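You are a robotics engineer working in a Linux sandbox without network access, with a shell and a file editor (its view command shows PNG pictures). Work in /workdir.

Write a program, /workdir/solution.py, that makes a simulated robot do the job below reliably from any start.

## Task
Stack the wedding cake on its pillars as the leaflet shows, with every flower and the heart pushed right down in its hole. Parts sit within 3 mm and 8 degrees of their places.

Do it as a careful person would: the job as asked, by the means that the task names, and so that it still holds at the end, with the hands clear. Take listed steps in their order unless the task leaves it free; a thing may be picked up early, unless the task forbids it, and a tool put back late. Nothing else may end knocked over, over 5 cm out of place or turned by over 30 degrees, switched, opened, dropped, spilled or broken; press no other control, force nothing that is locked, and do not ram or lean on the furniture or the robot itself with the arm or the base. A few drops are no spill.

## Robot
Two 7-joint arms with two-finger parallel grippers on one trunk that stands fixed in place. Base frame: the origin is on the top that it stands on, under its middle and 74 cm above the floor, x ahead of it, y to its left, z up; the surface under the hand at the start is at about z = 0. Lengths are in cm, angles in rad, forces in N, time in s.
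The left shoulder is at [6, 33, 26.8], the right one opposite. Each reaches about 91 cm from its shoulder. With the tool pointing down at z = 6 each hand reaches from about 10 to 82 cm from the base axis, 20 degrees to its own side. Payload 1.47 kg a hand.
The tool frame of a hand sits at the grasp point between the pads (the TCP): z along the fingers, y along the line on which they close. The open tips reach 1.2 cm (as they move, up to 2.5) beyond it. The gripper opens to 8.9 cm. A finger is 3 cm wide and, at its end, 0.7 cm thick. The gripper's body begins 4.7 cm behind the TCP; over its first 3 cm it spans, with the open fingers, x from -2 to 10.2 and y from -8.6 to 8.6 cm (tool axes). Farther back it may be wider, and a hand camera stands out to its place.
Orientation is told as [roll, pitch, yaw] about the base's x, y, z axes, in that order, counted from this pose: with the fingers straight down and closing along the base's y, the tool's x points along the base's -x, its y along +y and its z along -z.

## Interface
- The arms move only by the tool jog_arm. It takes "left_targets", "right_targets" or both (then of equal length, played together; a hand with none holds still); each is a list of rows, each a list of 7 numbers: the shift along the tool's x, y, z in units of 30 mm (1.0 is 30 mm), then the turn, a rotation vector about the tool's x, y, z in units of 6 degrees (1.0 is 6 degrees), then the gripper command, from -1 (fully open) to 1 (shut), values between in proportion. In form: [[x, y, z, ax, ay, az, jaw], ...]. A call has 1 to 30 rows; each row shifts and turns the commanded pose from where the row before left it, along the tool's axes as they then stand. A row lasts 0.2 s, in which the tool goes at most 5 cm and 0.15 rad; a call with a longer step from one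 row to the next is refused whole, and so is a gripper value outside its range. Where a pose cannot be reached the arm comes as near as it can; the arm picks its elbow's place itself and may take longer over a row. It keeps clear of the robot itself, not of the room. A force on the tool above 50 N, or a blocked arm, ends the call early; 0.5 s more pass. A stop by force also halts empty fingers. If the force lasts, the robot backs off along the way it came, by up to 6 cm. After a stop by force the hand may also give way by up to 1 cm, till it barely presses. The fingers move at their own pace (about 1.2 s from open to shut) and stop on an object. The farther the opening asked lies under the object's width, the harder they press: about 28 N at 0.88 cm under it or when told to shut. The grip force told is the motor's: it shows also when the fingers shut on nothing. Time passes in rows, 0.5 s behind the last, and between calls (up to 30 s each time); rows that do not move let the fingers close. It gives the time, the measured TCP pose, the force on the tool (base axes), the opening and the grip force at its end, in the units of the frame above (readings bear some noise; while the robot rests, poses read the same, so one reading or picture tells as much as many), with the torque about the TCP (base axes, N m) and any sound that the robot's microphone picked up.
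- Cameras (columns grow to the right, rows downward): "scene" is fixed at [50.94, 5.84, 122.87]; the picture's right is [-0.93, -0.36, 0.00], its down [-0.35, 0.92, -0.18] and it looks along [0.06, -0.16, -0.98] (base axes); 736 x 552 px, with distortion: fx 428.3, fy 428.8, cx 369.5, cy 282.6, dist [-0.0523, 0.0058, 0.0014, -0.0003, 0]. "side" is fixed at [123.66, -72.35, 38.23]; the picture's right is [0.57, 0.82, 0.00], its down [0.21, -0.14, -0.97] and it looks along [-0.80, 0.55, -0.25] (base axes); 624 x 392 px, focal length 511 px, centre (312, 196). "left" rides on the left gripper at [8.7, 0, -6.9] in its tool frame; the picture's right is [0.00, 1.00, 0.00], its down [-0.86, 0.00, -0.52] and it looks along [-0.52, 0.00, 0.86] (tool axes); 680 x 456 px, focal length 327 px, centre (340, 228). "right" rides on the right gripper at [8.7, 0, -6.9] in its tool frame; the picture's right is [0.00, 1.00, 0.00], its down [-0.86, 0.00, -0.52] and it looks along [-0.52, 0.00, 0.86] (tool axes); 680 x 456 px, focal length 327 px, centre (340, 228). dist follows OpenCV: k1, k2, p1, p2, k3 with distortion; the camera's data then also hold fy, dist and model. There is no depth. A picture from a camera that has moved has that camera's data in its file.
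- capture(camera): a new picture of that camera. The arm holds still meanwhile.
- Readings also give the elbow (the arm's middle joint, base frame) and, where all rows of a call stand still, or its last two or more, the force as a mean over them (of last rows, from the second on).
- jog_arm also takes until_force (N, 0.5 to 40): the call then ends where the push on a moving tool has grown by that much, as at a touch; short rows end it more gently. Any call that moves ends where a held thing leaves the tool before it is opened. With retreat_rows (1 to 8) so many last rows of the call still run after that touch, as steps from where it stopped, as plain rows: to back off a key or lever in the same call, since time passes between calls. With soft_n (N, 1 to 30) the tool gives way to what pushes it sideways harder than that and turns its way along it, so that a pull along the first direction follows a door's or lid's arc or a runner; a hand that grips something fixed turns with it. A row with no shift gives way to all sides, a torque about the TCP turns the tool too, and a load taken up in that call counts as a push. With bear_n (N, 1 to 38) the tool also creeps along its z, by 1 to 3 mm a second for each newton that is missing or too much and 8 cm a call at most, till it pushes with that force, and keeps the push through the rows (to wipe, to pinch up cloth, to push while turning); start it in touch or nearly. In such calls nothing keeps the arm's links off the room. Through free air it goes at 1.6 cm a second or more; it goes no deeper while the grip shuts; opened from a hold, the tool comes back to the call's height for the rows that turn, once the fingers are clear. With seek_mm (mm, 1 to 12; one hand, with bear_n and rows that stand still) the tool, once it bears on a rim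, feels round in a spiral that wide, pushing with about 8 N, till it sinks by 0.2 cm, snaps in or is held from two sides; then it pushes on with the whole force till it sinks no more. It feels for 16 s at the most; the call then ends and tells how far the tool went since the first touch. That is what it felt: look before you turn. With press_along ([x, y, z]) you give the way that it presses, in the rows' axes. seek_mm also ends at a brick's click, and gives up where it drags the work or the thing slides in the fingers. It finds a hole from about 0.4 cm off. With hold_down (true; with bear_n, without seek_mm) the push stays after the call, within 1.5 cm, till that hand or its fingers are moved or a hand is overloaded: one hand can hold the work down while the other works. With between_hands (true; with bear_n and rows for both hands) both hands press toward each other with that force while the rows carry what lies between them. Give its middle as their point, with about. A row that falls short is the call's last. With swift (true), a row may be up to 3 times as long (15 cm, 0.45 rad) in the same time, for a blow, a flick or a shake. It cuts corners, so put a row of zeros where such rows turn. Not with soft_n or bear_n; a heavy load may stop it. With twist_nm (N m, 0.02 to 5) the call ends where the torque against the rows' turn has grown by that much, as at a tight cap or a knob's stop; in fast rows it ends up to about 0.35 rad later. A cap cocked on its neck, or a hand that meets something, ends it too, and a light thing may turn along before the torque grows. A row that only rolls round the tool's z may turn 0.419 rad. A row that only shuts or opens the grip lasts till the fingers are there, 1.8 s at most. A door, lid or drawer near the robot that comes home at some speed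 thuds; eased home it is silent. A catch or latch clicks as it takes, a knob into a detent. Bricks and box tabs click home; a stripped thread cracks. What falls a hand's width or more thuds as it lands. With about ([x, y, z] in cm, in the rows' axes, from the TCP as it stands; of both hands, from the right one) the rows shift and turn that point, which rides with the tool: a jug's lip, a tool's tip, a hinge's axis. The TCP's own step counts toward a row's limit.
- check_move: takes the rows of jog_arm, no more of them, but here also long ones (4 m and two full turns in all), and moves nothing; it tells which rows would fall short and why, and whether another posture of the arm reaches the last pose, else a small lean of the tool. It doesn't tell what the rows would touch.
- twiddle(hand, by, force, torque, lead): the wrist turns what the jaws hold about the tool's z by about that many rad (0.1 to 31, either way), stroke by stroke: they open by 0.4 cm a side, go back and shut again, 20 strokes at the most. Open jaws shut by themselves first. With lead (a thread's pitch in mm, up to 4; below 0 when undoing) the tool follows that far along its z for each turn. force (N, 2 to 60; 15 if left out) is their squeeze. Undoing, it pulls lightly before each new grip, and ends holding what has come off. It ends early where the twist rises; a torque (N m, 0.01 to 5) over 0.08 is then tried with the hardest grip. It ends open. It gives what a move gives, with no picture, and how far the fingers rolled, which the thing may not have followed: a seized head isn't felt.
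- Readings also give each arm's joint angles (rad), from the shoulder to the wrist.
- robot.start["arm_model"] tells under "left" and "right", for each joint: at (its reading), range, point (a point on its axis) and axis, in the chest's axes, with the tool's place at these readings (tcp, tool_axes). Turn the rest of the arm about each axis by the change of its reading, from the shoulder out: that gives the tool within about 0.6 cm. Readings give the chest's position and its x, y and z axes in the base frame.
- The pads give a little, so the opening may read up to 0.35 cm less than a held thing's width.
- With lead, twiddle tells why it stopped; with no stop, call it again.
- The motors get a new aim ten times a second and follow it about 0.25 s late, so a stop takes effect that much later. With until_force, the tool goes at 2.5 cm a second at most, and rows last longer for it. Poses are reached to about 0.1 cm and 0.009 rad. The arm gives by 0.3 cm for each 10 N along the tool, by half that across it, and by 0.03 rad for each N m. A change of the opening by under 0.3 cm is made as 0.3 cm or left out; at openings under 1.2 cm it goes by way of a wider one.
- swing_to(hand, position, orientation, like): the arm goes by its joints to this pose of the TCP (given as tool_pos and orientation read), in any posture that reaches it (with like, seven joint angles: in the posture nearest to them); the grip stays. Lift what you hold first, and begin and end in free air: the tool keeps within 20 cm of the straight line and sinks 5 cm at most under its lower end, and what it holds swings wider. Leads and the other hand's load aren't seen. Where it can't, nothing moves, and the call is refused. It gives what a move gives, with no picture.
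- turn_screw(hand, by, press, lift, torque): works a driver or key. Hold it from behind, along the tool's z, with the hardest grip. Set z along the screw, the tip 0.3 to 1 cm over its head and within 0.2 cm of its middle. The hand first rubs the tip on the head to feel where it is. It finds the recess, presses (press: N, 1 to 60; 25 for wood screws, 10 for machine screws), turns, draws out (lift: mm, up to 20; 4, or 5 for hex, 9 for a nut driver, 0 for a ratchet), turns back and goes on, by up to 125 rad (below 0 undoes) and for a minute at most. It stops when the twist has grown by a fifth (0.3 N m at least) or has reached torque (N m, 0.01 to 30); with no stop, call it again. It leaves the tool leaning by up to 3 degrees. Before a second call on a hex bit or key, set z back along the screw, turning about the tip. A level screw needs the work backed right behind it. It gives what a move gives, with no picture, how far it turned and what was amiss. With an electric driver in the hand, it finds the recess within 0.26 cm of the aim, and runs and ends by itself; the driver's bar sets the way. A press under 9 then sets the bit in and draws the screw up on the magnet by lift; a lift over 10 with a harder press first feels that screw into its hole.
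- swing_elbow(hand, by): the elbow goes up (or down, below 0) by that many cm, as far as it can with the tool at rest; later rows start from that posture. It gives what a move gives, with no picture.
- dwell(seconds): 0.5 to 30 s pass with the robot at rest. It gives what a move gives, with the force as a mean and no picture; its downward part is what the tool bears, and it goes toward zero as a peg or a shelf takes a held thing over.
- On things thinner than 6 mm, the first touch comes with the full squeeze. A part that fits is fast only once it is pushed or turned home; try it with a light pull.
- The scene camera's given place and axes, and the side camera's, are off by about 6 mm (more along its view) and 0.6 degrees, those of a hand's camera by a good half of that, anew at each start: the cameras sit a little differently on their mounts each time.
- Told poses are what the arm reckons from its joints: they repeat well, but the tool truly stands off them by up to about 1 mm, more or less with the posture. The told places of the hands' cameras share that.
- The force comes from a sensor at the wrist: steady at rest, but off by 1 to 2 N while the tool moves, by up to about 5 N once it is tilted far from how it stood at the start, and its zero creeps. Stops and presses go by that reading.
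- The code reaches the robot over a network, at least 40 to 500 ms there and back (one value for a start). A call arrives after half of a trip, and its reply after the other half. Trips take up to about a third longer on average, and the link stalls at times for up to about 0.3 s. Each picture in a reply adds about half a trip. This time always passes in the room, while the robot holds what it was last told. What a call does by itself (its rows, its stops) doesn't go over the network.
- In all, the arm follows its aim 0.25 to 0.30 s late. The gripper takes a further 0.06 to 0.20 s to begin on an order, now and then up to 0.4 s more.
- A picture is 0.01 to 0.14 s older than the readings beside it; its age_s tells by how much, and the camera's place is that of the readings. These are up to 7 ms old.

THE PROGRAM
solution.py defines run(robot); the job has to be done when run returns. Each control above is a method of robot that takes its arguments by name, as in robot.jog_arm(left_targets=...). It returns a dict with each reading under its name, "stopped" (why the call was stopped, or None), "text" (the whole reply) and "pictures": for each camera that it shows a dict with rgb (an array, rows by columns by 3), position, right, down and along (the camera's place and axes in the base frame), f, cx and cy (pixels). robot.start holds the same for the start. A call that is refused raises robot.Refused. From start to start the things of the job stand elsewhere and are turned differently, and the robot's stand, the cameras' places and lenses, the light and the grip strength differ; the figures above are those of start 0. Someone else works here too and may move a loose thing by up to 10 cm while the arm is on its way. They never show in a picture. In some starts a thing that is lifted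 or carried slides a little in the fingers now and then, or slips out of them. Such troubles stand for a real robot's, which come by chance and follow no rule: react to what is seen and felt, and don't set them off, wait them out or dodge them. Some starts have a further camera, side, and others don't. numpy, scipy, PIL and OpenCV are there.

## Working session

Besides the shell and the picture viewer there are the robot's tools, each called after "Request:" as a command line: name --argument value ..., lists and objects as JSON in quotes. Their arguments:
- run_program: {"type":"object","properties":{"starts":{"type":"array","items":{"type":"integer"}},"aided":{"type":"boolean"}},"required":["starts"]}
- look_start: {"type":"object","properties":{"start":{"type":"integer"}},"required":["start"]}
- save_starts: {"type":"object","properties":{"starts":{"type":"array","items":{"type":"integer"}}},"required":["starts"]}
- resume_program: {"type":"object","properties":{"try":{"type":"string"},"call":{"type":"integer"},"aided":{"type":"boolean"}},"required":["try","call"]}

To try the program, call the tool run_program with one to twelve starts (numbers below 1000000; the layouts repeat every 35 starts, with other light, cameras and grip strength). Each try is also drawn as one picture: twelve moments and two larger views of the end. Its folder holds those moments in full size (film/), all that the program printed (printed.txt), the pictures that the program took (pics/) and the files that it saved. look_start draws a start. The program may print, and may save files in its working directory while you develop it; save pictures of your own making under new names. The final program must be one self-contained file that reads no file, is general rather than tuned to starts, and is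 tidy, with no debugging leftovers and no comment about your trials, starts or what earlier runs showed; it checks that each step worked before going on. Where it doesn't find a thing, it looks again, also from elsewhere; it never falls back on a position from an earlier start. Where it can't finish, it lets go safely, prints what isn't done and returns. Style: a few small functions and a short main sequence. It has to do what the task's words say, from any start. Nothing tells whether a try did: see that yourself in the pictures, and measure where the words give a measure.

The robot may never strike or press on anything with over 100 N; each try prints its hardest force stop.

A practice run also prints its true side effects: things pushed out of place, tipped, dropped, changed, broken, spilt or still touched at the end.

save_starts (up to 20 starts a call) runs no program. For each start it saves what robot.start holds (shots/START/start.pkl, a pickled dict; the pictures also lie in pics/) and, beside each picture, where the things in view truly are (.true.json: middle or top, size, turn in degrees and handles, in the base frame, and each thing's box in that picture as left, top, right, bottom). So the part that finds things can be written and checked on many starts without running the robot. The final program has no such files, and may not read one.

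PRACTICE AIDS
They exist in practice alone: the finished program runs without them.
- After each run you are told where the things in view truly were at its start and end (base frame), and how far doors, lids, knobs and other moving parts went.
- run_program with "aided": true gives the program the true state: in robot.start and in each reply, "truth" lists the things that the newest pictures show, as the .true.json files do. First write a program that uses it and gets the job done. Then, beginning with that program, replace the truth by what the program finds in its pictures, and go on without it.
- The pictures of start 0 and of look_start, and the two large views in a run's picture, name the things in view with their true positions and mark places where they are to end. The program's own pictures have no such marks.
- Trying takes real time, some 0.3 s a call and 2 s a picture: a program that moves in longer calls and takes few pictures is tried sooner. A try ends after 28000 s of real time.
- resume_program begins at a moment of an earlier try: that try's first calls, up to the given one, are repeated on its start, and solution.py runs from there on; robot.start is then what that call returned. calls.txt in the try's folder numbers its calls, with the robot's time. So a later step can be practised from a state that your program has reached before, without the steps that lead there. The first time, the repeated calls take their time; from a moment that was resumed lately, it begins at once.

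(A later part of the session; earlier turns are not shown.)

View /workdir/tmp/m.png

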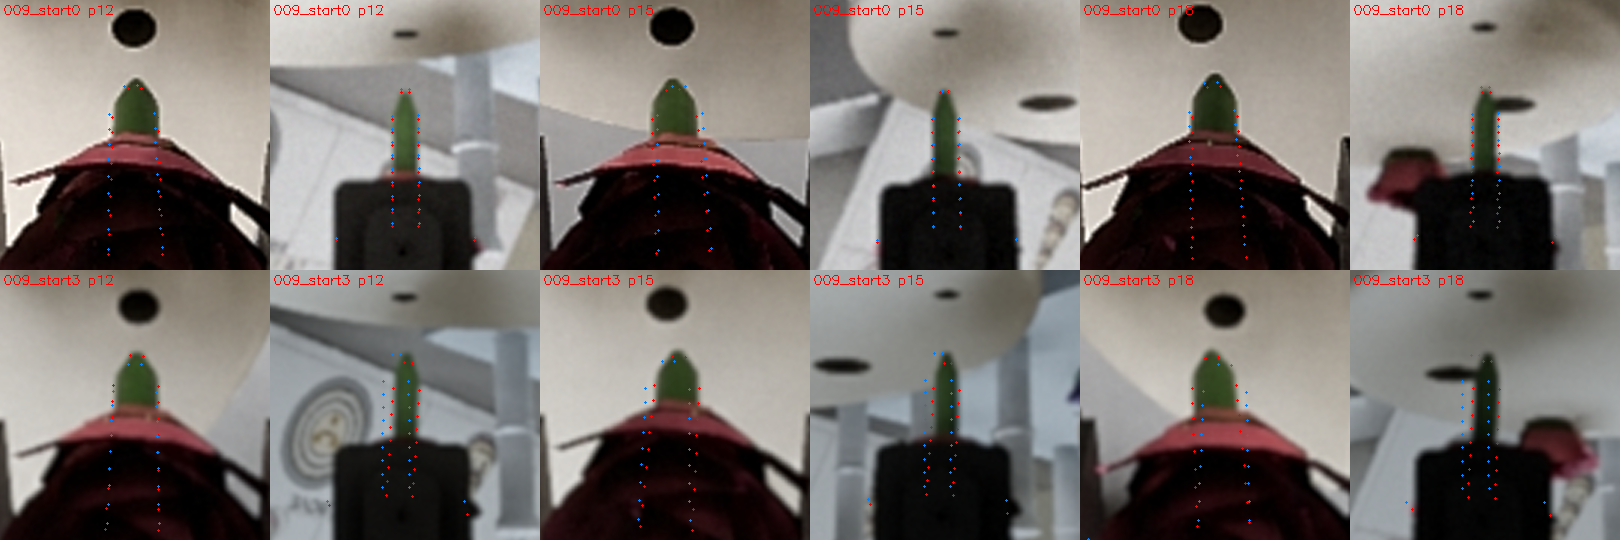

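```bash
cd /workdir && ls && wc -l src/* && cat src/a_kit.py src/b_arm.py
```

```text
__pycache__
build.sh
dev
geo.py
montage.py
pics
runs
shots
solution.py
src
start0
tmp
  154 src/a_kit.py
  254 src/b_arm.py
  222 src/c_see.py
  315 src/d_job.py
   40 src/z_dev.py
  985 total
"""Builds the pillared wedding cake that the leaflet shows. Lengths are in cm, angles in degrees."""
from dataclasses import dataclass, field
from functools import cached_property
from itertools import product

import cv2
import numpy as np
from scipy.ndimage import map_coordinates
from scipy.optimize import least_squares
from scipy.spatial import cKDTree
from scipy.spatial.transform import Rotation

X, Y, UP = np.eye(3)


class Trouble(Exception):
    """A step could not be done."""


# ---------------------------------------------------------------- the kit

@dataclass(frozen=True)
class Kind:
    """A sort of part that goes into a hole, tip first."""
    name: str
    colour: str
    length: float
    width: float    # where it is gripped
    head: float     # from its top to the middle of its head or cap
    bite: float     # how far the finger tips reach past that middle
    shank: float    # radius of its stem or shaft
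    tip: float      # radius of the tapered end
    hole: float     # radius of its hole
    sink: float     # how deep it goes into a tier
    racked: float   # height of its tip in the rack


RED = Kind("large rose", "red", 4.7, 3.4, 0.85, 0.9, 0.33, 0.1, 0.35, 2.4, 1.2)
PURPLE = Kind("small rose", "purple", 4.3, 2.8, 0.65, 0.9, 0.33, 0.1, 0.35, 2.4, 1.2)
DAISY = Kind("daisy", "yellow", 4.0, 2.4, 0.45, 0.85, 0.33, 0.1, 0.35, 2.4, 1.2)
HEART = Kind("heart", "gold", 9.3, 0.65, 1.7, 1.5, 0.33, 0.1, 0.35, 2.4, 1.2)
LONG = Kind("long pillar", "white", 13.1, 2.25, 0.2, 2.7, 0.88, 0.45, 0.945, 7.45, 0.8)
SHORT = Kind("short pillar", "white", 11.5, 1.95, 0.2, 2.7, 0.72, 0.36, 0.78, 6.55, 0.8)
FLOWERS = (RED, PURPLE, DAISY)

RACK_TOP = 3.6
RACK_HALF = (11.8, 11.2)
RACK_SLOTS = [(kind, x, y) for y, row in ((8.4, (SHORT, LONG, LONG, LONG)), (2.8, (SHORT, RED, RED, RED)),
                                          (-2.8, (SHORT, PURPLE, PURPLE, PURPLE)), (-8.4, (HEART, DAISY, DAISY, DAISY)))
              for x, kind in zip((9, 3, -3, -9), row)]
STAND_TOP = 4.0


def turn(axis, degrees):
    return Rotation.from_rotvec(np.multiply.outer(np.radians(degrees), axis)).as_matrix()


def heading(degrees):
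    return turn(UP, degrees) @ X


def bearing(vector):
    return np.degrees(np.arctan2(vector[..., 1], vector[..., 0]))


def wrap(degrees, period=360):
    return (degrees + period / 2) % period - period / 2


def unit(vector):
    return vector / norm(vector)[..., None]


def norm(vector):
    return np.linalg.norm(vector, axis=-1)


def ring(kind, radius, first):
    return [(kind, *radius * heading(first + 120 * k)[:2]) for k in range(3)]


def solid(at, low, high, radius=0.0, half=(0, 0), yaw=0.0):
    """An upright box with rounded corners; without `half` it is a cylinder."""
    return [at[0], at[1], low, high, radius, *half, np.radians(yaw)]


@dataclass(eq=False)
class Holder:
    """A tier or the rack: a thing with holes for parts in its top."""
    name: str
    slots: list         # kind, x, y in its own frame
    height: float       # from its underside to its top
    radius: float = 0.0
    plate: float = 0.0  # radius of its plate
    base: np.ndarray = None
    yaw: float = 0.0
    filled: set = field(default_factory=set)

    def hole(self, slot):
        return self.base + turn(UP, self.yaw) @ [*self.slots[slot][1:], self.height]

    def part(self, slot):
        """The part of this slot as it stands when it is right down."""
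        kind = self.slots[slot][0]
        depth = kind.sink if self.plate else self.height - kind.racked
        return Part(kind, self.hole(slot) - depth * UP, -UP, heading(self.yaw + 90))

    def solids(self):
        low = self.base[2]
        if self.plate:
            body = [solid(self.base, low, low + self.height, self.radius), solid(self.base, low, low + 1, self.plate)]
        else:
            body = [solid(self.base, 0, self.height, 0, RACK_HALF, self.yaw), solid(self.base, 0, 0.6, 0.7, RACK_HALF, self.yaw)]
        return body + [piece for slot in self.filled for piece in self.part(slot).solids()]


@dataclass(eq=False)
class Part:
    """A part's pose, in the base frame or, while it is held, in the tool's."""
    kind: Kind
    tip: np.ndarray
    axis: np.ndarray            # from its top to its tip
    face: np.ndarray = None     # across the heart's faces

    def along(self, from_top):
        return self.tip - np.multiply.outer(self.kind.length - np.asarray(from_top), self.axis)

    @property
    def head(self):
        return self.along(self.kind.head)

    def moved(self, shift, rotation):
        return Part(self.kind, shift + rotation @ self.tip, rotation @ self.axis, rotation @ self.face)

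    def solids(self):
        kind, top = self.kind, self.along(0)
        if abs(self.axis[2]) < 0.7:
            rise = max(kind.width / 2, 0.5)
            return [solid((top + self.tip) / 2, self.head[2] - rise, self.head[2] + rise,
                          2.4 if kind is HEART else rise, (kind.length / 2 - rise, 0), bearing(self.axis))]
        low, high = sorted((top[2], self.tip[2]))
        if kind is HEART:
            return [solid(top, low, high, 0.6, (0, 1.9), bearing(self.face))]
        return [solid(top, low, high, kind.width / 2)]


def new_kit():
    rack = Holder("rack", RACK_SLOTS, RACK_TOP)
    tiers = [Holder("bottom tier", ring(RED, 7.47, -90) + ring(LONG, 5.98, 90), 8.7, 10.0, 12.5),
             Holder("middle tier", ring(PURPLE, 5.16, -90) + ring(SHORT, 4.27, 90), 6.9, 7.5, 9.3),
             Holder("top tier", ring(DAISY, 3.08, -90) + [(HEART, 0, 0)], 6.2, 5.0, 6.8)]
    return rack, tiers


# ---------------------------------------------------------------- arms

FULL_GAP = 8.87
TOOL_DOWN = np.diag([-1.0, 1.0, -1.0])
CAMERA_AT = np.array([8.7, 0.0, -6.9])
CAMERA_SLANT = 31.1


def tool(yaw, tilt=0.0):
    """Fingers down, camera looking toward `yaw`; a positive tilt leans the fingers that way too."""
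    return turn(UP, yaw) @ turn(Y, -np.asarray(tilt)) @ TOOL_DOWN


def tip_reach(gap):
    """How far the finger tips stand beyond the TCP."""
    return 5.5 * np.sqrt(1 - ((gap / 2 - 0.9) / 5.5) ** 2) - 3


def hand_balls(gap):
    """The hand as balls (x, y, z, radius) in the tool's frame."""
    tip, balls = tip_reach(gap), []
    for side in (-1, 1):
        for back, out, radius, span in ((0.2, 0.2, 0.2, 1.3), (0.2, 0.5, 0.2, 1.3), (1.1, 0.4, 0.4, 1.1), (2.2, 0.7, 0.7, 0.8),
                                        (3.4, 1.0, 0.9, 0.7), (4.8, 1.7, 1.2, 0.5), (6.4, 2.2, 1.4, 0.5), (8.4, 2.4, 1.7, 0.4)):
            balls += [(x, side * (gap / 2 + out), tip - back, radius) for x in (-span, 0, span)]
        balls += [(0, side, -6.7, 2), (0, side * 3.2, -6.7, 2), (0, side * 2, -11, 3.5), (-4, side, -10.3, 1.5),
                  (-4, side, -13, 1.5), (7.9, side * 0.8, -8.2, 1.3), (9.4, side * 0.8, -7.4, 1.3)]
    return np.array(balls + [(5, 0, -10.5, 1.2), (0, 0, -15, 4.2), (0, 0, -20, 4.8), (0, 0, -25, 5.2)])


def clearance(centres, radii, solids):
    """The least distance between the balls of each pose and the solids."""
    x, y, low, high, radius, half_x, half_y, yaw = np.array(solids, np.float32).T
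    centres = centres.astype(np.float32)[..., None]
    dx, dy, z = centres[..., 0, :] - x, centres[..., 1, :] - y, centres[..., 2, :]
    u = np.abs(dx * np.cos(yaw) + dy * np.sin(yaw)) - half_x
    v = np.abs(dy * np.cos(yaw) - dx * np.sin(yaw)) - half_y
    side = np.hypot(u.clip(0), v.clip(0)) + np.maximum(u, v).clip(None, 0) - radius
    level = np.maximum(low - z, z - high)
    distance = np.hypot(side.clip(0), level.clip(0)) + np.maximum(side, level).clip(None, 0)
    return (distance.min(-1) - radii).min(-1)


def rows_between(start, goal, jaw, step, count=None):
    """The rows of jog_arm for a straight move."""
    (p0, r0), (p1, r1) = start, goal
    spin = Rotation.from_matrix(r0.T @ r1).as_rotvec(degrees=True)
    count = count or int(max(norm(p1 - p0) / step, norm(spin) / (2 * step))) + 1
    frames = [r0 @ Rotation.from_rotvec(spin * k / count, degrees=True).as_matrix() for k in range(count)]
    return [[*map(float, frame.T @ (p1 - p0) / count / 3), *map(float, spin / count / 6), jaw] for frame in frames]


class Chain:
    """An arm's kinematics, for many postures at once."""

    def __init__(self, start, name):
        model, axes = start["arm_model"][name], np.array(start["chest axes"])
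        self.zero = np.array(model["at"])
        self.points = np.array(model["point"]) @ axes + start["chest position"]
        self.axes = unit(np.array(model["axis"]) @ axes)
        self.tcp = np.array(model["tcp"]) @ axes + start["chest position"]
        self.frame = Rotation.from_matrix((np.array(model["tool_axes"]) @ axes).T).as_matrix()
        self.low, self.high = np.array(model["range"]).T + np.array([[0.05], [-0.05]])
        self.high[0] = 1.7      # farther round, the shoulder meets the table's back panel
        self.low[3] = 0.3       # the elbow stays a little bent
        self.low[6], self.high[6] = -2.7, 2.7

    def forward(self, q):
        """Tool positions and rotations, and the joints' points and axes."""
        rotation, shift, points, axes = np.tile(np.eye(3), (len(q), 1, 1)), np.zeros((len(q), 3)), [], []
        for point, axis, angle in zip(self.points, self.axes, (q - self.zero).T):
            points.append(rotation @ point + shift)
            axes.append(rotation @ axis)
            rotation = rotation @ turn(axis, np.degrees(angle))
            shift = points[-1] - rotation @ point
        return rotation @ self.tcp + shift, rotation @ self.frame, np.stack(points, 1), np.stack(axes, 1)

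    def inverse(self, position, rotation, q, steps=30, elbow_up=0.0):
        """Postures near q for these poses, and whether each gets there."""
        for step in range(steps + 1):
            at, frame, points, axes = self.forward(q)
            error = np.c_[(position - at) / 30, Rotation.from_matrix(rotation @ frame.swapaxes(1, 2)).as_rotvec()]
            if step == steps:
                return q, norm(error) < 0.004
            jacobian = np.concatenate([np.cross(axes, at[:, None] - points) / 30, axes], 2)
            undo = jacobian @ np.linalg.inv(jacobian.swapaxes(1, 2) @ jacobian + 5e-4 * np.eye(6))
            wish = -q * [0, 0, 1, 0, 0.1, 0, 0] * elbow_up * (step < steps - 8)
            change = wish + np.einsum("nij,nj->ni", undo, error - np.einsum("nij,ni->nj", jacobian, wish))
            q = np.clip(q + change / np.maximum(1, np.abs(change).max(1) / 0.4)[:, None], self.low, self.high)

    def postures(self, position, rotation, side):
        """The most natural posture for each pose, and its awkwardness (inf where there is none)."""
        swivel = side * np.radians(bearing(position - 24 * rotation[:, :, 2] - self.points[0]))
        seeds = np.array([[[q1, 0.1, 0, 1.6, q5, 1.2, q7] for q1 in swivel]
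                          for q5, q7 in ((0, 0), (0, 2), (0, -2), (1.5, 0), (-1.5, 0))])
        count = len(seeds)
        q, reached = self.inverse(np.tile(position, (count, 1)), np.tile(rotation, (count, 1, 1)), seeds.reshape(-1, 7), 36, 0.5)
        cost = np.abs(q[:, 2]) + 0.2 * np.abs(q[:, 4]) + (np.abs(q[:, 6]) - 1.8).clip(0) + (0.7 - q[:, 3]).clip(0)
        cost = np.where(reached, cost, np.inf).reshape(count, -1)
        return q.reshape(count, -1, 7)[cost.argmin(0), np.arange(len(position))], cost.min(0)


class Arm:
    """One arm: its readings, its moves, and the choice of poses that keep clear of things."""

    def __init__(self, world, name):
        self.world, self.name = world, name
        self.side = 1 if name == "right" else -1
        self.chain = Chain(world.robot.start, name)
        self.jaw = -1.0
        self.load = None

    def read(self, what):
        return np.array(self.world.state[f"{self.name}_{what}"])

    @property
    def pose(self):
        return self.read("tool_pos"), Rotation.from_euler("xyz", self.read("orientation")).as_matrix() @ TOOL_DOWN

    @property
    def gap(self):
        return float(self.read("finger_gap"))

    def facing(self, point):
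        """The tool's yaw that leaves the wrist in the middle of its range at this point."""
        return bearing(self.chain.points[0] - point)

    def balls(self, gap):
        balls = hand_balls(gap)
        if self.load:
            kind = self.load.kind
            shank = self.load.along(np.linspace(2, kind.length - kind.shank, 6))
            balls = np.r_[balls, np.c_[shank, np.full(6, kind.shank)]]
        return balls

    def body(self, q, gap):
        """Centres and radii of the balls of hand, load and links in each posture."""
        position, rotation, points, _ = self.chain.forward(q)
        balls = self.balls(gap)
        links = np.concatenate([np.linspace(points[:, 3], points[:, 4], 5, axis=1), points[:, 2:3]], 1)
        return (np.concatenate([position[:, None] + balls[:, :3] @ rotation.swapaxes(1, 2), links], 1),
                np.r_[balls[:, 3], np.full(6, 6.0)])

    def solids(self):
        centres, radii = self.body(self.read("joint angles")[None], self.gap)
        return [solid(at, at[2] - radius, at[2] + radius, radius) for at, radius in zip(centres[0], radii) if radius > 0.5]

    def room(self, positions, rotations, gap, solids, loaded=True):
        balls = self.balls(gap) if loaded else hand_balls(gap)
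        return clearance(positions[:, None] + balls[:, :3] @ rotations.swapaxes(1, 2), balls[:, 3], solids)

    def choose(self, positions, rotations, costs, backs, gap, solids, least=0.15, wanted=1.2):
        """The best of these poses, each entered from its position + back: its index and entry posture."""
        backs = np.broadcast_to(backs, positions.shape)
        room = np.min([self.room(positions + share * backs, rotations, gap, solids, False) for share in (0, 0.2, 0.5, 1)], 0)
        costs = np.where(room < least, np.inf, costs + 2 * (wanted - room).clip(0))
        order = np.argsort(costs)[:np.isfinite(costs).sum()]
        for batch in np.split(order, [40, 200]):
            if len(batch):
                q, awkward = self.chain.postures(positions[batch], rotations[batch], self.side)
                q, reached = self.chain.inverse(positions[batch] + backs[batch], rotations[batch], q, 10)
                total = np.where(reached, costs[batch] + awkward, np.inf)
                if np.isfinite(total.min()):
                    return batch[total.argmin()], q[total.argmin()]
        raise Trouble(f"the {self.name} hand has no room or reach there")

    def route(self, goal):
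        """The shortest list of postures that leads to `goal` clear of everything."""
        start, gap = self.read("joint angles"), max(self.gap, (1 - self.jaw) * FULL_GAP / 2)
        solids = self.world.solids() + self.world.other(self).solids()
        seeds = np.repeat(np.linspace(start, goal, 3), 4, 0)
        position, rotation, _, _ = self.chain.forward(seeds)
        raised, _ = self.chain.inverse(position + np.outer(np.tile([5, 11, 19, 30], 3), UP), rotation, seeds, 12)
        nodes = np.r_[[start, goal], raised]
        room = clearance(*self.body(nodes, gap), solids)
        lack = {}
        paths = [(0, *via, 1) for count in (0, 1, 2) for via in product(range(2, len(nodes)), repeat=count) if via == tuple(sorted(set(via)))]
        for a, b in {leg for path in paths for leg in zip(path, path[1:])}:
            shares = np.linspace(0, 1, 17)
            wanted = np.minimum(2.5, np.minimum(room[a] + 8 * shares if a == 0 else 9, room[b] + 8 * (1 - shares) if b == 1 else 9))
            lack[a, b] = (wanted - clearance(*self.body(np.linspace(nodes[a], nodes[b], 17), gap), solids)).max().clip(0)
        best = min(paths, key=lambda path: sum(0.3 + norm(nodes[a] - nodes[b]) + 4 * lack[a, b] for a, b in zip(path, path[1:])))
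        if max(lack[leg] for leg in zip(best, best[1:])) > 2:
            raise Trouble(f"the {self.name} hand finds no clear way")
        return nodes[list(best[1:])]

    def swing(self, q, pose=None, splits=2):
        position, rotation = pose or [value[0] for value in self.chain.forward(q[None])[:2]]
        try:
            reply = self.world.call("swing_to", hand=self.name, position=position.tolist(), like=q.tolist(),
                                    orientation=Rotation.from_matrix(rotation @ TOOL_DOWN).as_euler("xyz").tolist())
        except self.world.robot.Refused:
            if not splits:
                raise Trouble(f"the {self.name} arm cannot swing there") from None
            self.swing((q + self.read("joint angles")) / 2, None, splits - 1)
            return self.swing(q, pose, splits - 1)
        self.check_load()
        if reply["stopped"] and norm(self.pose[0] - position) > 1:
            raise Trouble(f"the {self.name} arm was stopped: {reply['stopped']}")

    def travel(self, position, rotation, q):
        *vias, goal = self.route(q)
        for via in vias:
            self.swing(via)
        self.swing(goal, (position, rotation))

    def jog(self, position, rotation=None, step=2.5, **guard):
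        """Moves straight; tells whether something stopped it."""
        start = self.pose
        rows = rows_between(start, (position, start[1] if rotation is None else rotation), self.jaw, step)
        for first in range(0, len(rows), 30):
            reply = self.world.call("jog_arm", **{f"{self.name}_targets": rows[first:first + 30]}, **guard)
            self.check_load()
            if reply["stopped"]:
                return True
        return False

    def shift(self, by, **options):
        return self.jog(self.pose[0] + by, **options)

    def fingers(self, gap):
        jaw = float(np.clip(1 - 2 * gap / FULL_GAP, -1, 1))
        if jaw != self.jaw:
            self.jaw = jaw
            self.world.call("jog_arm", **{f"{self.name}_targets": [[0.0] * 6 + [jaw]]})

    def check_load(self):
        if self.load and self.gap < (1 - self.jaw) * FULL_GAP / 2 + 0.15:
            name, self.load = self.load.kind.name, None
            raise Trouble(f"a {name} slipped out of the {self.name} hand")

    def aim_camera(self, at, distance, yaw, pitch):
        """Brings the hand's camera to look at a point, as nearly as it can from the way asked."""
        off_yaw, off_pitch, farther = np.array(list(product(range(-90, 91, 15), (0, -12, 12, -25), (0, 6, 14))), float).T
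        rotations = tool(yaw + off_yaw, 90 - pitch - off_pitch - CAMERA_SLANT)
        sight = turn(Y, -CAMERA_SLANT) @ UP
        positions = at - np.einsum("nij,nj->ni", rotations, CAMERA_AT + np.outer(distance + farther, sight))
        solids = self.world.solids() + self.world.other(self).solids()
        costs = np.abs(off_yaw) / 30 + np.abs(off_pitch) / 15 + farther / 8
        best, q = self.choose(positions, rotations, costs, np.zeros(3), self.gap, solids, 2, 3.5)
        self.travel(positions[best], rotations[best], q)

    def look(self, at, distance, twist=0, pitch=85):
        self.aim_camera(at, distance, self.facing(at) + twist, pitch)
        return self.world.capture(self.name)

    def park(self):
        """Goes up and out to its own side."""
        at = self.chain.points[0] + [34, -self.side * 3, 10]
        if norm(self.pose[0] - at) > 2:
            rotation = tool(180)
            self.travel(at, rotation, self.chain.postures(at[None], rotation[None], self.side)[0][0])
```

```bash
cd /workdir && cat src/c_see.py
```

```text
# ---------------------------------------------------------------- pictures

SOCKET = 0.5    # radius of the socket in a pillar's cap


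class View:
    """A picture with its camera; `mount` corrects the camera's told place and axes."""

    def __init__(self, camera, picture, mount):
        self.camera, self.picture, self.mount = camera, picture, mount
        self.focal = np.array([picture["f"], picture.get("fy", picture["f"])])
        self.centre = np.array([picture["cx"], picture["cy"]])
        self.dist = np.zeros(5) if picture.get("dist") is None else np.array(picture["dist"], float)
        self.rgb = cv2.GaussianBlur(np.asarray(picture["rgb"], np.float32), (0, 0), 0.7)
        self.grey = self.rgb.mean(2)
        self.found = {}

    @property
    def frame(self):
        axes = np.array([self.picture[axis] for axis in ("right", "down", "along")]).T
        return self.picture["position"] + axes @ self.mount[:3], axes @ Rotation.from_rotvec(self.mount[3:], degrees=True).as_matrix()

    def pixel(self, points):
        origin, axes = self.frame
        local = (points - origin) @ axes
        x, y = np.moveaxis(local[..., :2] / local[..., 2:].clip(0.1), -1, 0)
        k1, k2, p1, p2, k3 = self.dist
        r2 = x * x + y * y
        gain = 1 + r2 * (k1 + r2 * (k2 + r2 * k3))
        bent = [x * gain + 2 * p1 * x * y + p2 * (r2 + 2 * x * x), y * gain + p1 * (r2 + 2 * y * y) + 2 * p2 * x * y]
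        return np.stack(bent, -1) * self.focal + self.centre

    def rays(self, pixels):
        """Lines of sight, scaled to unit depth."""
        flat = ((pixels - self.centre) / self.focal).reshape(-1, 2)
        if len(flat):
            flat = cv2.undistortPoints(flat[:, None], np.eye(3), self.dist)[:, 0]
        return np.c_[flat, np.ones(len(flat))] @ self.frame[1].T

    def sample(self, image, points, outside=0.0):
        pixels = self.pixel(points)
        return map_coordinates(image, [pixels[..., 1], pixels[..., 0]], order=1, cval=outside)

    def shows(self, points):
        pixels = self.pixel(points)
        return ((pixels > 8) & (pixels < np.array(self.grey.shape[::-1]) - 8)).all(-1)

    @cached_property
    def tints(self):
        """How red and how blue each pixel is against green, without the picture's colour cast."""
        logs = np.log(self.rgb + 10)
        tints = logs[..., ::2] - logs[..., 1:2]
        plain = (np.abs(tints).max(2) < 0.2) & (self.grey > 60)
        return np.moveaxis(tints - np.median(tints[plain], 0), 2, 0)

    @cached_property
    def greenness(self):
        return (-self.tints[0]).clip(0, 0.3)

    def mask(self, colour):
        red, blue = self.tints
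        if colour == "yellow":
            return (red > 0.02) & ((red - blue) * np.sqrt(self.grey / 200) > 0.21)
        if colour == "red":
            return (red > 0.42) & (blue > -0.08)
        return (blue > 0.28) & (red > 0.03) & (red < blue)

    def blobs(self, colour):
        """Patches of a colour: their middles, and their longer and shorter radii, in pixels."""
        if colour not in self.found:
            if colour == "dark":
                masks = [self.grey < 0.72 * cv2.morphologyEx(self.grey, cv2.MORPH_CLOSE, np.ones((size, size))) for size in (11, 25, 57)]
            else:
                masks = [cv2.morphologyEx(np.uint8(self.mask(colour)), cv2.MORPH_CLOSE, np.ones((3, 3)))]
            found = []
            for outline in (line for mask in masks for line in cv2.findContours(np.uint8(mask), cv2.RETR_LIST, cv2.CHAIN_APPROX_NONE)[0]):
                moments, area = cv2.moments(outline), -cv2.contourArea(outline, True)
                if area > 2:
                    spread = np.linalg.eigvalsh([[moments["mu20"], moments["mu11"]], [moments["mu11"], moments["mu02"]]])
                    radii = 2 * np.sqrt(spread[::-1].clip(0) / area)
                    if area > 0.8 * np.pi * radii.prod():
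                        found.append([moments["m10"] / area, moments["m01"] / area, *radii + 0.5])
            self.found[colour] = np.reshape(found, (-1, 4))
        return self.found[colour]

    def spots(self, colour, height, radius):
        """Where round patches of this colour and size lie, if they are at this height."""
        blobs, origin = self.blobs(colour), self.frame[0]
        rays = self.rays(blobs[:, :2])
        depth = (height - origin[2]) / rays[:, 2]
        size = np.sqrt(blobs[:, 2] * blobs[:, 3]) * depth / self.focal[0] / radius
        return (origin + rays * depth[:, None])[(size > 0.6) & (size < 1.5) & (blobs[:, 2] < 2.2 * blobs[:, 3])]

    def spot_near(self, colour, point, radius, within):
        spots = self.spots(colour, point[2], radius)
        if len(spots) and norm(spots - point).min() < within:
            return spots[norm(spots - point).argmin()]

    def hole_near(self, point, radius, within):
        """The exact middle of a hole, from its rim."""
        middle = self.spot_near("dark", point, radius, within)
        if middle is None:
            return None
        spokes, steps = heading(np.arange(0, 360, 10.0)), np.linspace(0.4, 1.7, 40) * radius
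        for _ in range(2):
            profiles = self.sample(self.grey, middle + spokes[:, None] * steps[:, None])
            rim = steps[np.gradient(profiles, axis=1).argmax(1)]
            fit = least_squares(lambda v: spokes[:, :2] @ v[:2] + v[2] - rim, [0, 0, radius], loss="cauchy", f_scale=0.02)
            middle = middle + [*fit.x[:2], 0]
        return middle if np.median(np.abs(fit.fun)) < 0.04 else None


def marks(holder):
    """What may be seen of each slot: its hole, or the top of its part. Yields slot, colour, point, radius."""
    for slot, (kind, _, _) in enumerate(holder.slots):
        yield slot, "dark", holder.hole(slot), kind.hole
        if kind in FLOWERS:
            yield slot, kind.colour, holder.part(slot).head, kind.width / 2
        elif kind is not HEART:
            yield slot, "dark", holder.part(slot).along(0), SOCKET


def locate(holder, views, level, near=None):
    """Finds the pattern of a holder whose underside is at `level`; tells whether it did."""
    model = Holder(holder.name, holder.slots, holder.height, holder.radius, holder.plate, level * UP)
    pairs = [(slot, *point[:2], *spot[:2]) for view in views for slot, colour, point, radius in marks(model)
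             for spot in view.spots(colour, point[2], radius) if spot[2] < view.frame[0][2] and norm(spot) < 110]
    if not pairs:
        return False
    slots, own, seen = np.split(np.array(pairs), [1, 3], 1)
    votes = []
    for yaw in range(0, 120 if holder.plate else 360, 2):
        centres = seen - own @ turn(UP, yaw)[:2, :2].T
        counts = cKDTree(centres).query_ball_point(centres, 0.7, return_length=True)
        if near is not None:
            counts *= norm(centres - near[:2]) < 13
        agree = norm(centres - centres[counts.argmax()]) < 0.7
        votes.append((counts.max() and len(set(slots[agree, 0])), counts.max() - centres[agree].std(0).sum(), yaw, agree))
    found, _, yaw, agree = max(votes, key=lambda vote: vote[:2])
    if found < (4 if holder.plate else 7):
        return False
    fit = least_squares(lambda v: (own[agree] @ turn(UP, v[2])[:2, :2].T + v[:2] - seen[agree]).ravel(), [*seen[agree].mean(0), yaw])
    holder.base, holder.yaw = np.array([*fit.x[:2], level]), fit.x[2]
    return True


def refine(holders, views, mounts=()):
    """Fits the holders' poses, and the mounts given, to the marks in the views."""
    sightings = []
    for view, holder in product(views, holders):
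        for index, (_, colour, point, radius) in enumerate(marks(holder)):
            distance = norm(point - view.frame[0])
            spot = view.hole_near(point, radius, 0.8) if colour == "dark" else view.spot_near(colour, point, radius, 0.8)
            if spot is not None and distance < 60:
                blur = 0.3 if point[2] == holder.hole(0)[2] else 0.3 + 30 / distance
                sightings.append((view, holder, index, view.pixel(spot), blur))

    def misses(values):
        for holder, (x, y, yaw) in zip(holders, values[:3 * len(holders)].reshape(-1, 3)):
            holder.base, holder.yaw = np.array([x, y, holder.base[2]]), yaw
        for mount, value in zip(mounts, values[3 * len(holders):].reshape(-1, 6)):
            mount[:] = value
        points = {holder: [mark[2] for mark in marks(holder)] for holder in holders}
        seen = [(view.pixel(points[holder][index]) - pixel) / blur for view, holder, index, pixel, blur in sightings]
        return np.concatenate(seen + [mount / 0.35 for mount in mounts] + [(values - first) / 20])

    first = np.concatenate([[*holder.base[:2], holder.yaw] for holder in holders] + list(mounts))
    misses(least_squares(misses, first, loss="soft_l1", max_nfev=25).x)


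def occupancy(holder, views):
    """The slots whose part is seen, and those seen to be empty."""
    taken, empty = set(), set()
    for view, (slot, colour, point, radius) in product(views, marks(holder)):
        if view.spot_near(colour, point, radius, 0.5) is not None:
            (empty if point[2] == holder.hole(slot)[2] else taken).add(slot)
    return taken, empty


def outline_score(view, kind, tips, axes):
    """How well the outline of the stem or shaft fits the picture, for each of many poses."""
    taper = 2.2 * kind.shank
    bare = kind.sink - 0.5 if kind.shank < 0.5 else kind.length - 5
    up = np.r_[np.linspace(0.25, 1, 4) * taper, np.linspace(taper, bare, 9)[1:]]
    radii = np.interp(up, [0, taper], [kind.tip, kind.shank])
    sight = unit(tips - view.frame[0])
    side = unit(np.cross(axes, sight))
    forward = np.cross(sight, side)
    middles = tips[:, None] - up[:, None] * axes[:, None]
    blur = 1.3 * norm(tips[0] - view.frame[0]) / view.focal[0]
    end = tips + kind.tip * np.abs((sight * axes).sum(1))[:, None] * forward
    edges = [(middles + sign * radii[:, None] * side[:, None], sign * side[:, None]) for sign in (-1, 1)] + [(end[:, None], forward[:, None])]
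    scores = []
    for points, outward in edges:
        if kind in FLOWERS:
            step = view.sample(view.greenness, points - blur * outward) - view.sample(view.greenness, points + blur * outward)
        else:
            step = norm(np.stack([view.sample(image, points - blur * outward) - view.sample(image, points + blur * outward)
                                  for image in (np.log(view.grey + 10), *view.tints)], -1))
        scores.append(np.sqrt(step.clip(0) + 0.01).mean(1))
    return np.sqrt(scores[0] * scores[1]) + 0.25 * scores[2]


def refit(part, views, reach):
    """The pose near this one whose outline fits the views best; `reach` is how far it may be off."""
    kind, head, tip = part.kind, part.head, part.tip
    offsets = np.linspace(-1, 1, 25)
    at_head, at_tip = [grid.reshape(-1, 1) for grid in np.meshgrid(offsets, offsets)]
    for scale in (reach, reach / 2, 0.2, 0.1):
        for view in [*views, None]:
            axis = unit(tip - head)
            if view:
                side = unit(np.cross(axis, tip - view.frame[0]))
                heads, tips = head + at_head * scale * side / 2, tip + at_tip * scale * side
            else:
                heads, tips = [end + np.outer(offsets * min(scale, 1), axis) for end in (head, tip)]
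            score = sum(outline_score(one, kind, tips, unit(tips - heads)) for one in ([view] if view else views))
            score -= 0.1 * norm(heads - part.head) + 0.02 * norm(tips - part.tip)
            head, tip = heads[score.argmax()], tips[score.argmax()]
    return Part(kind, tip, unit(tip - head), part.face)
```

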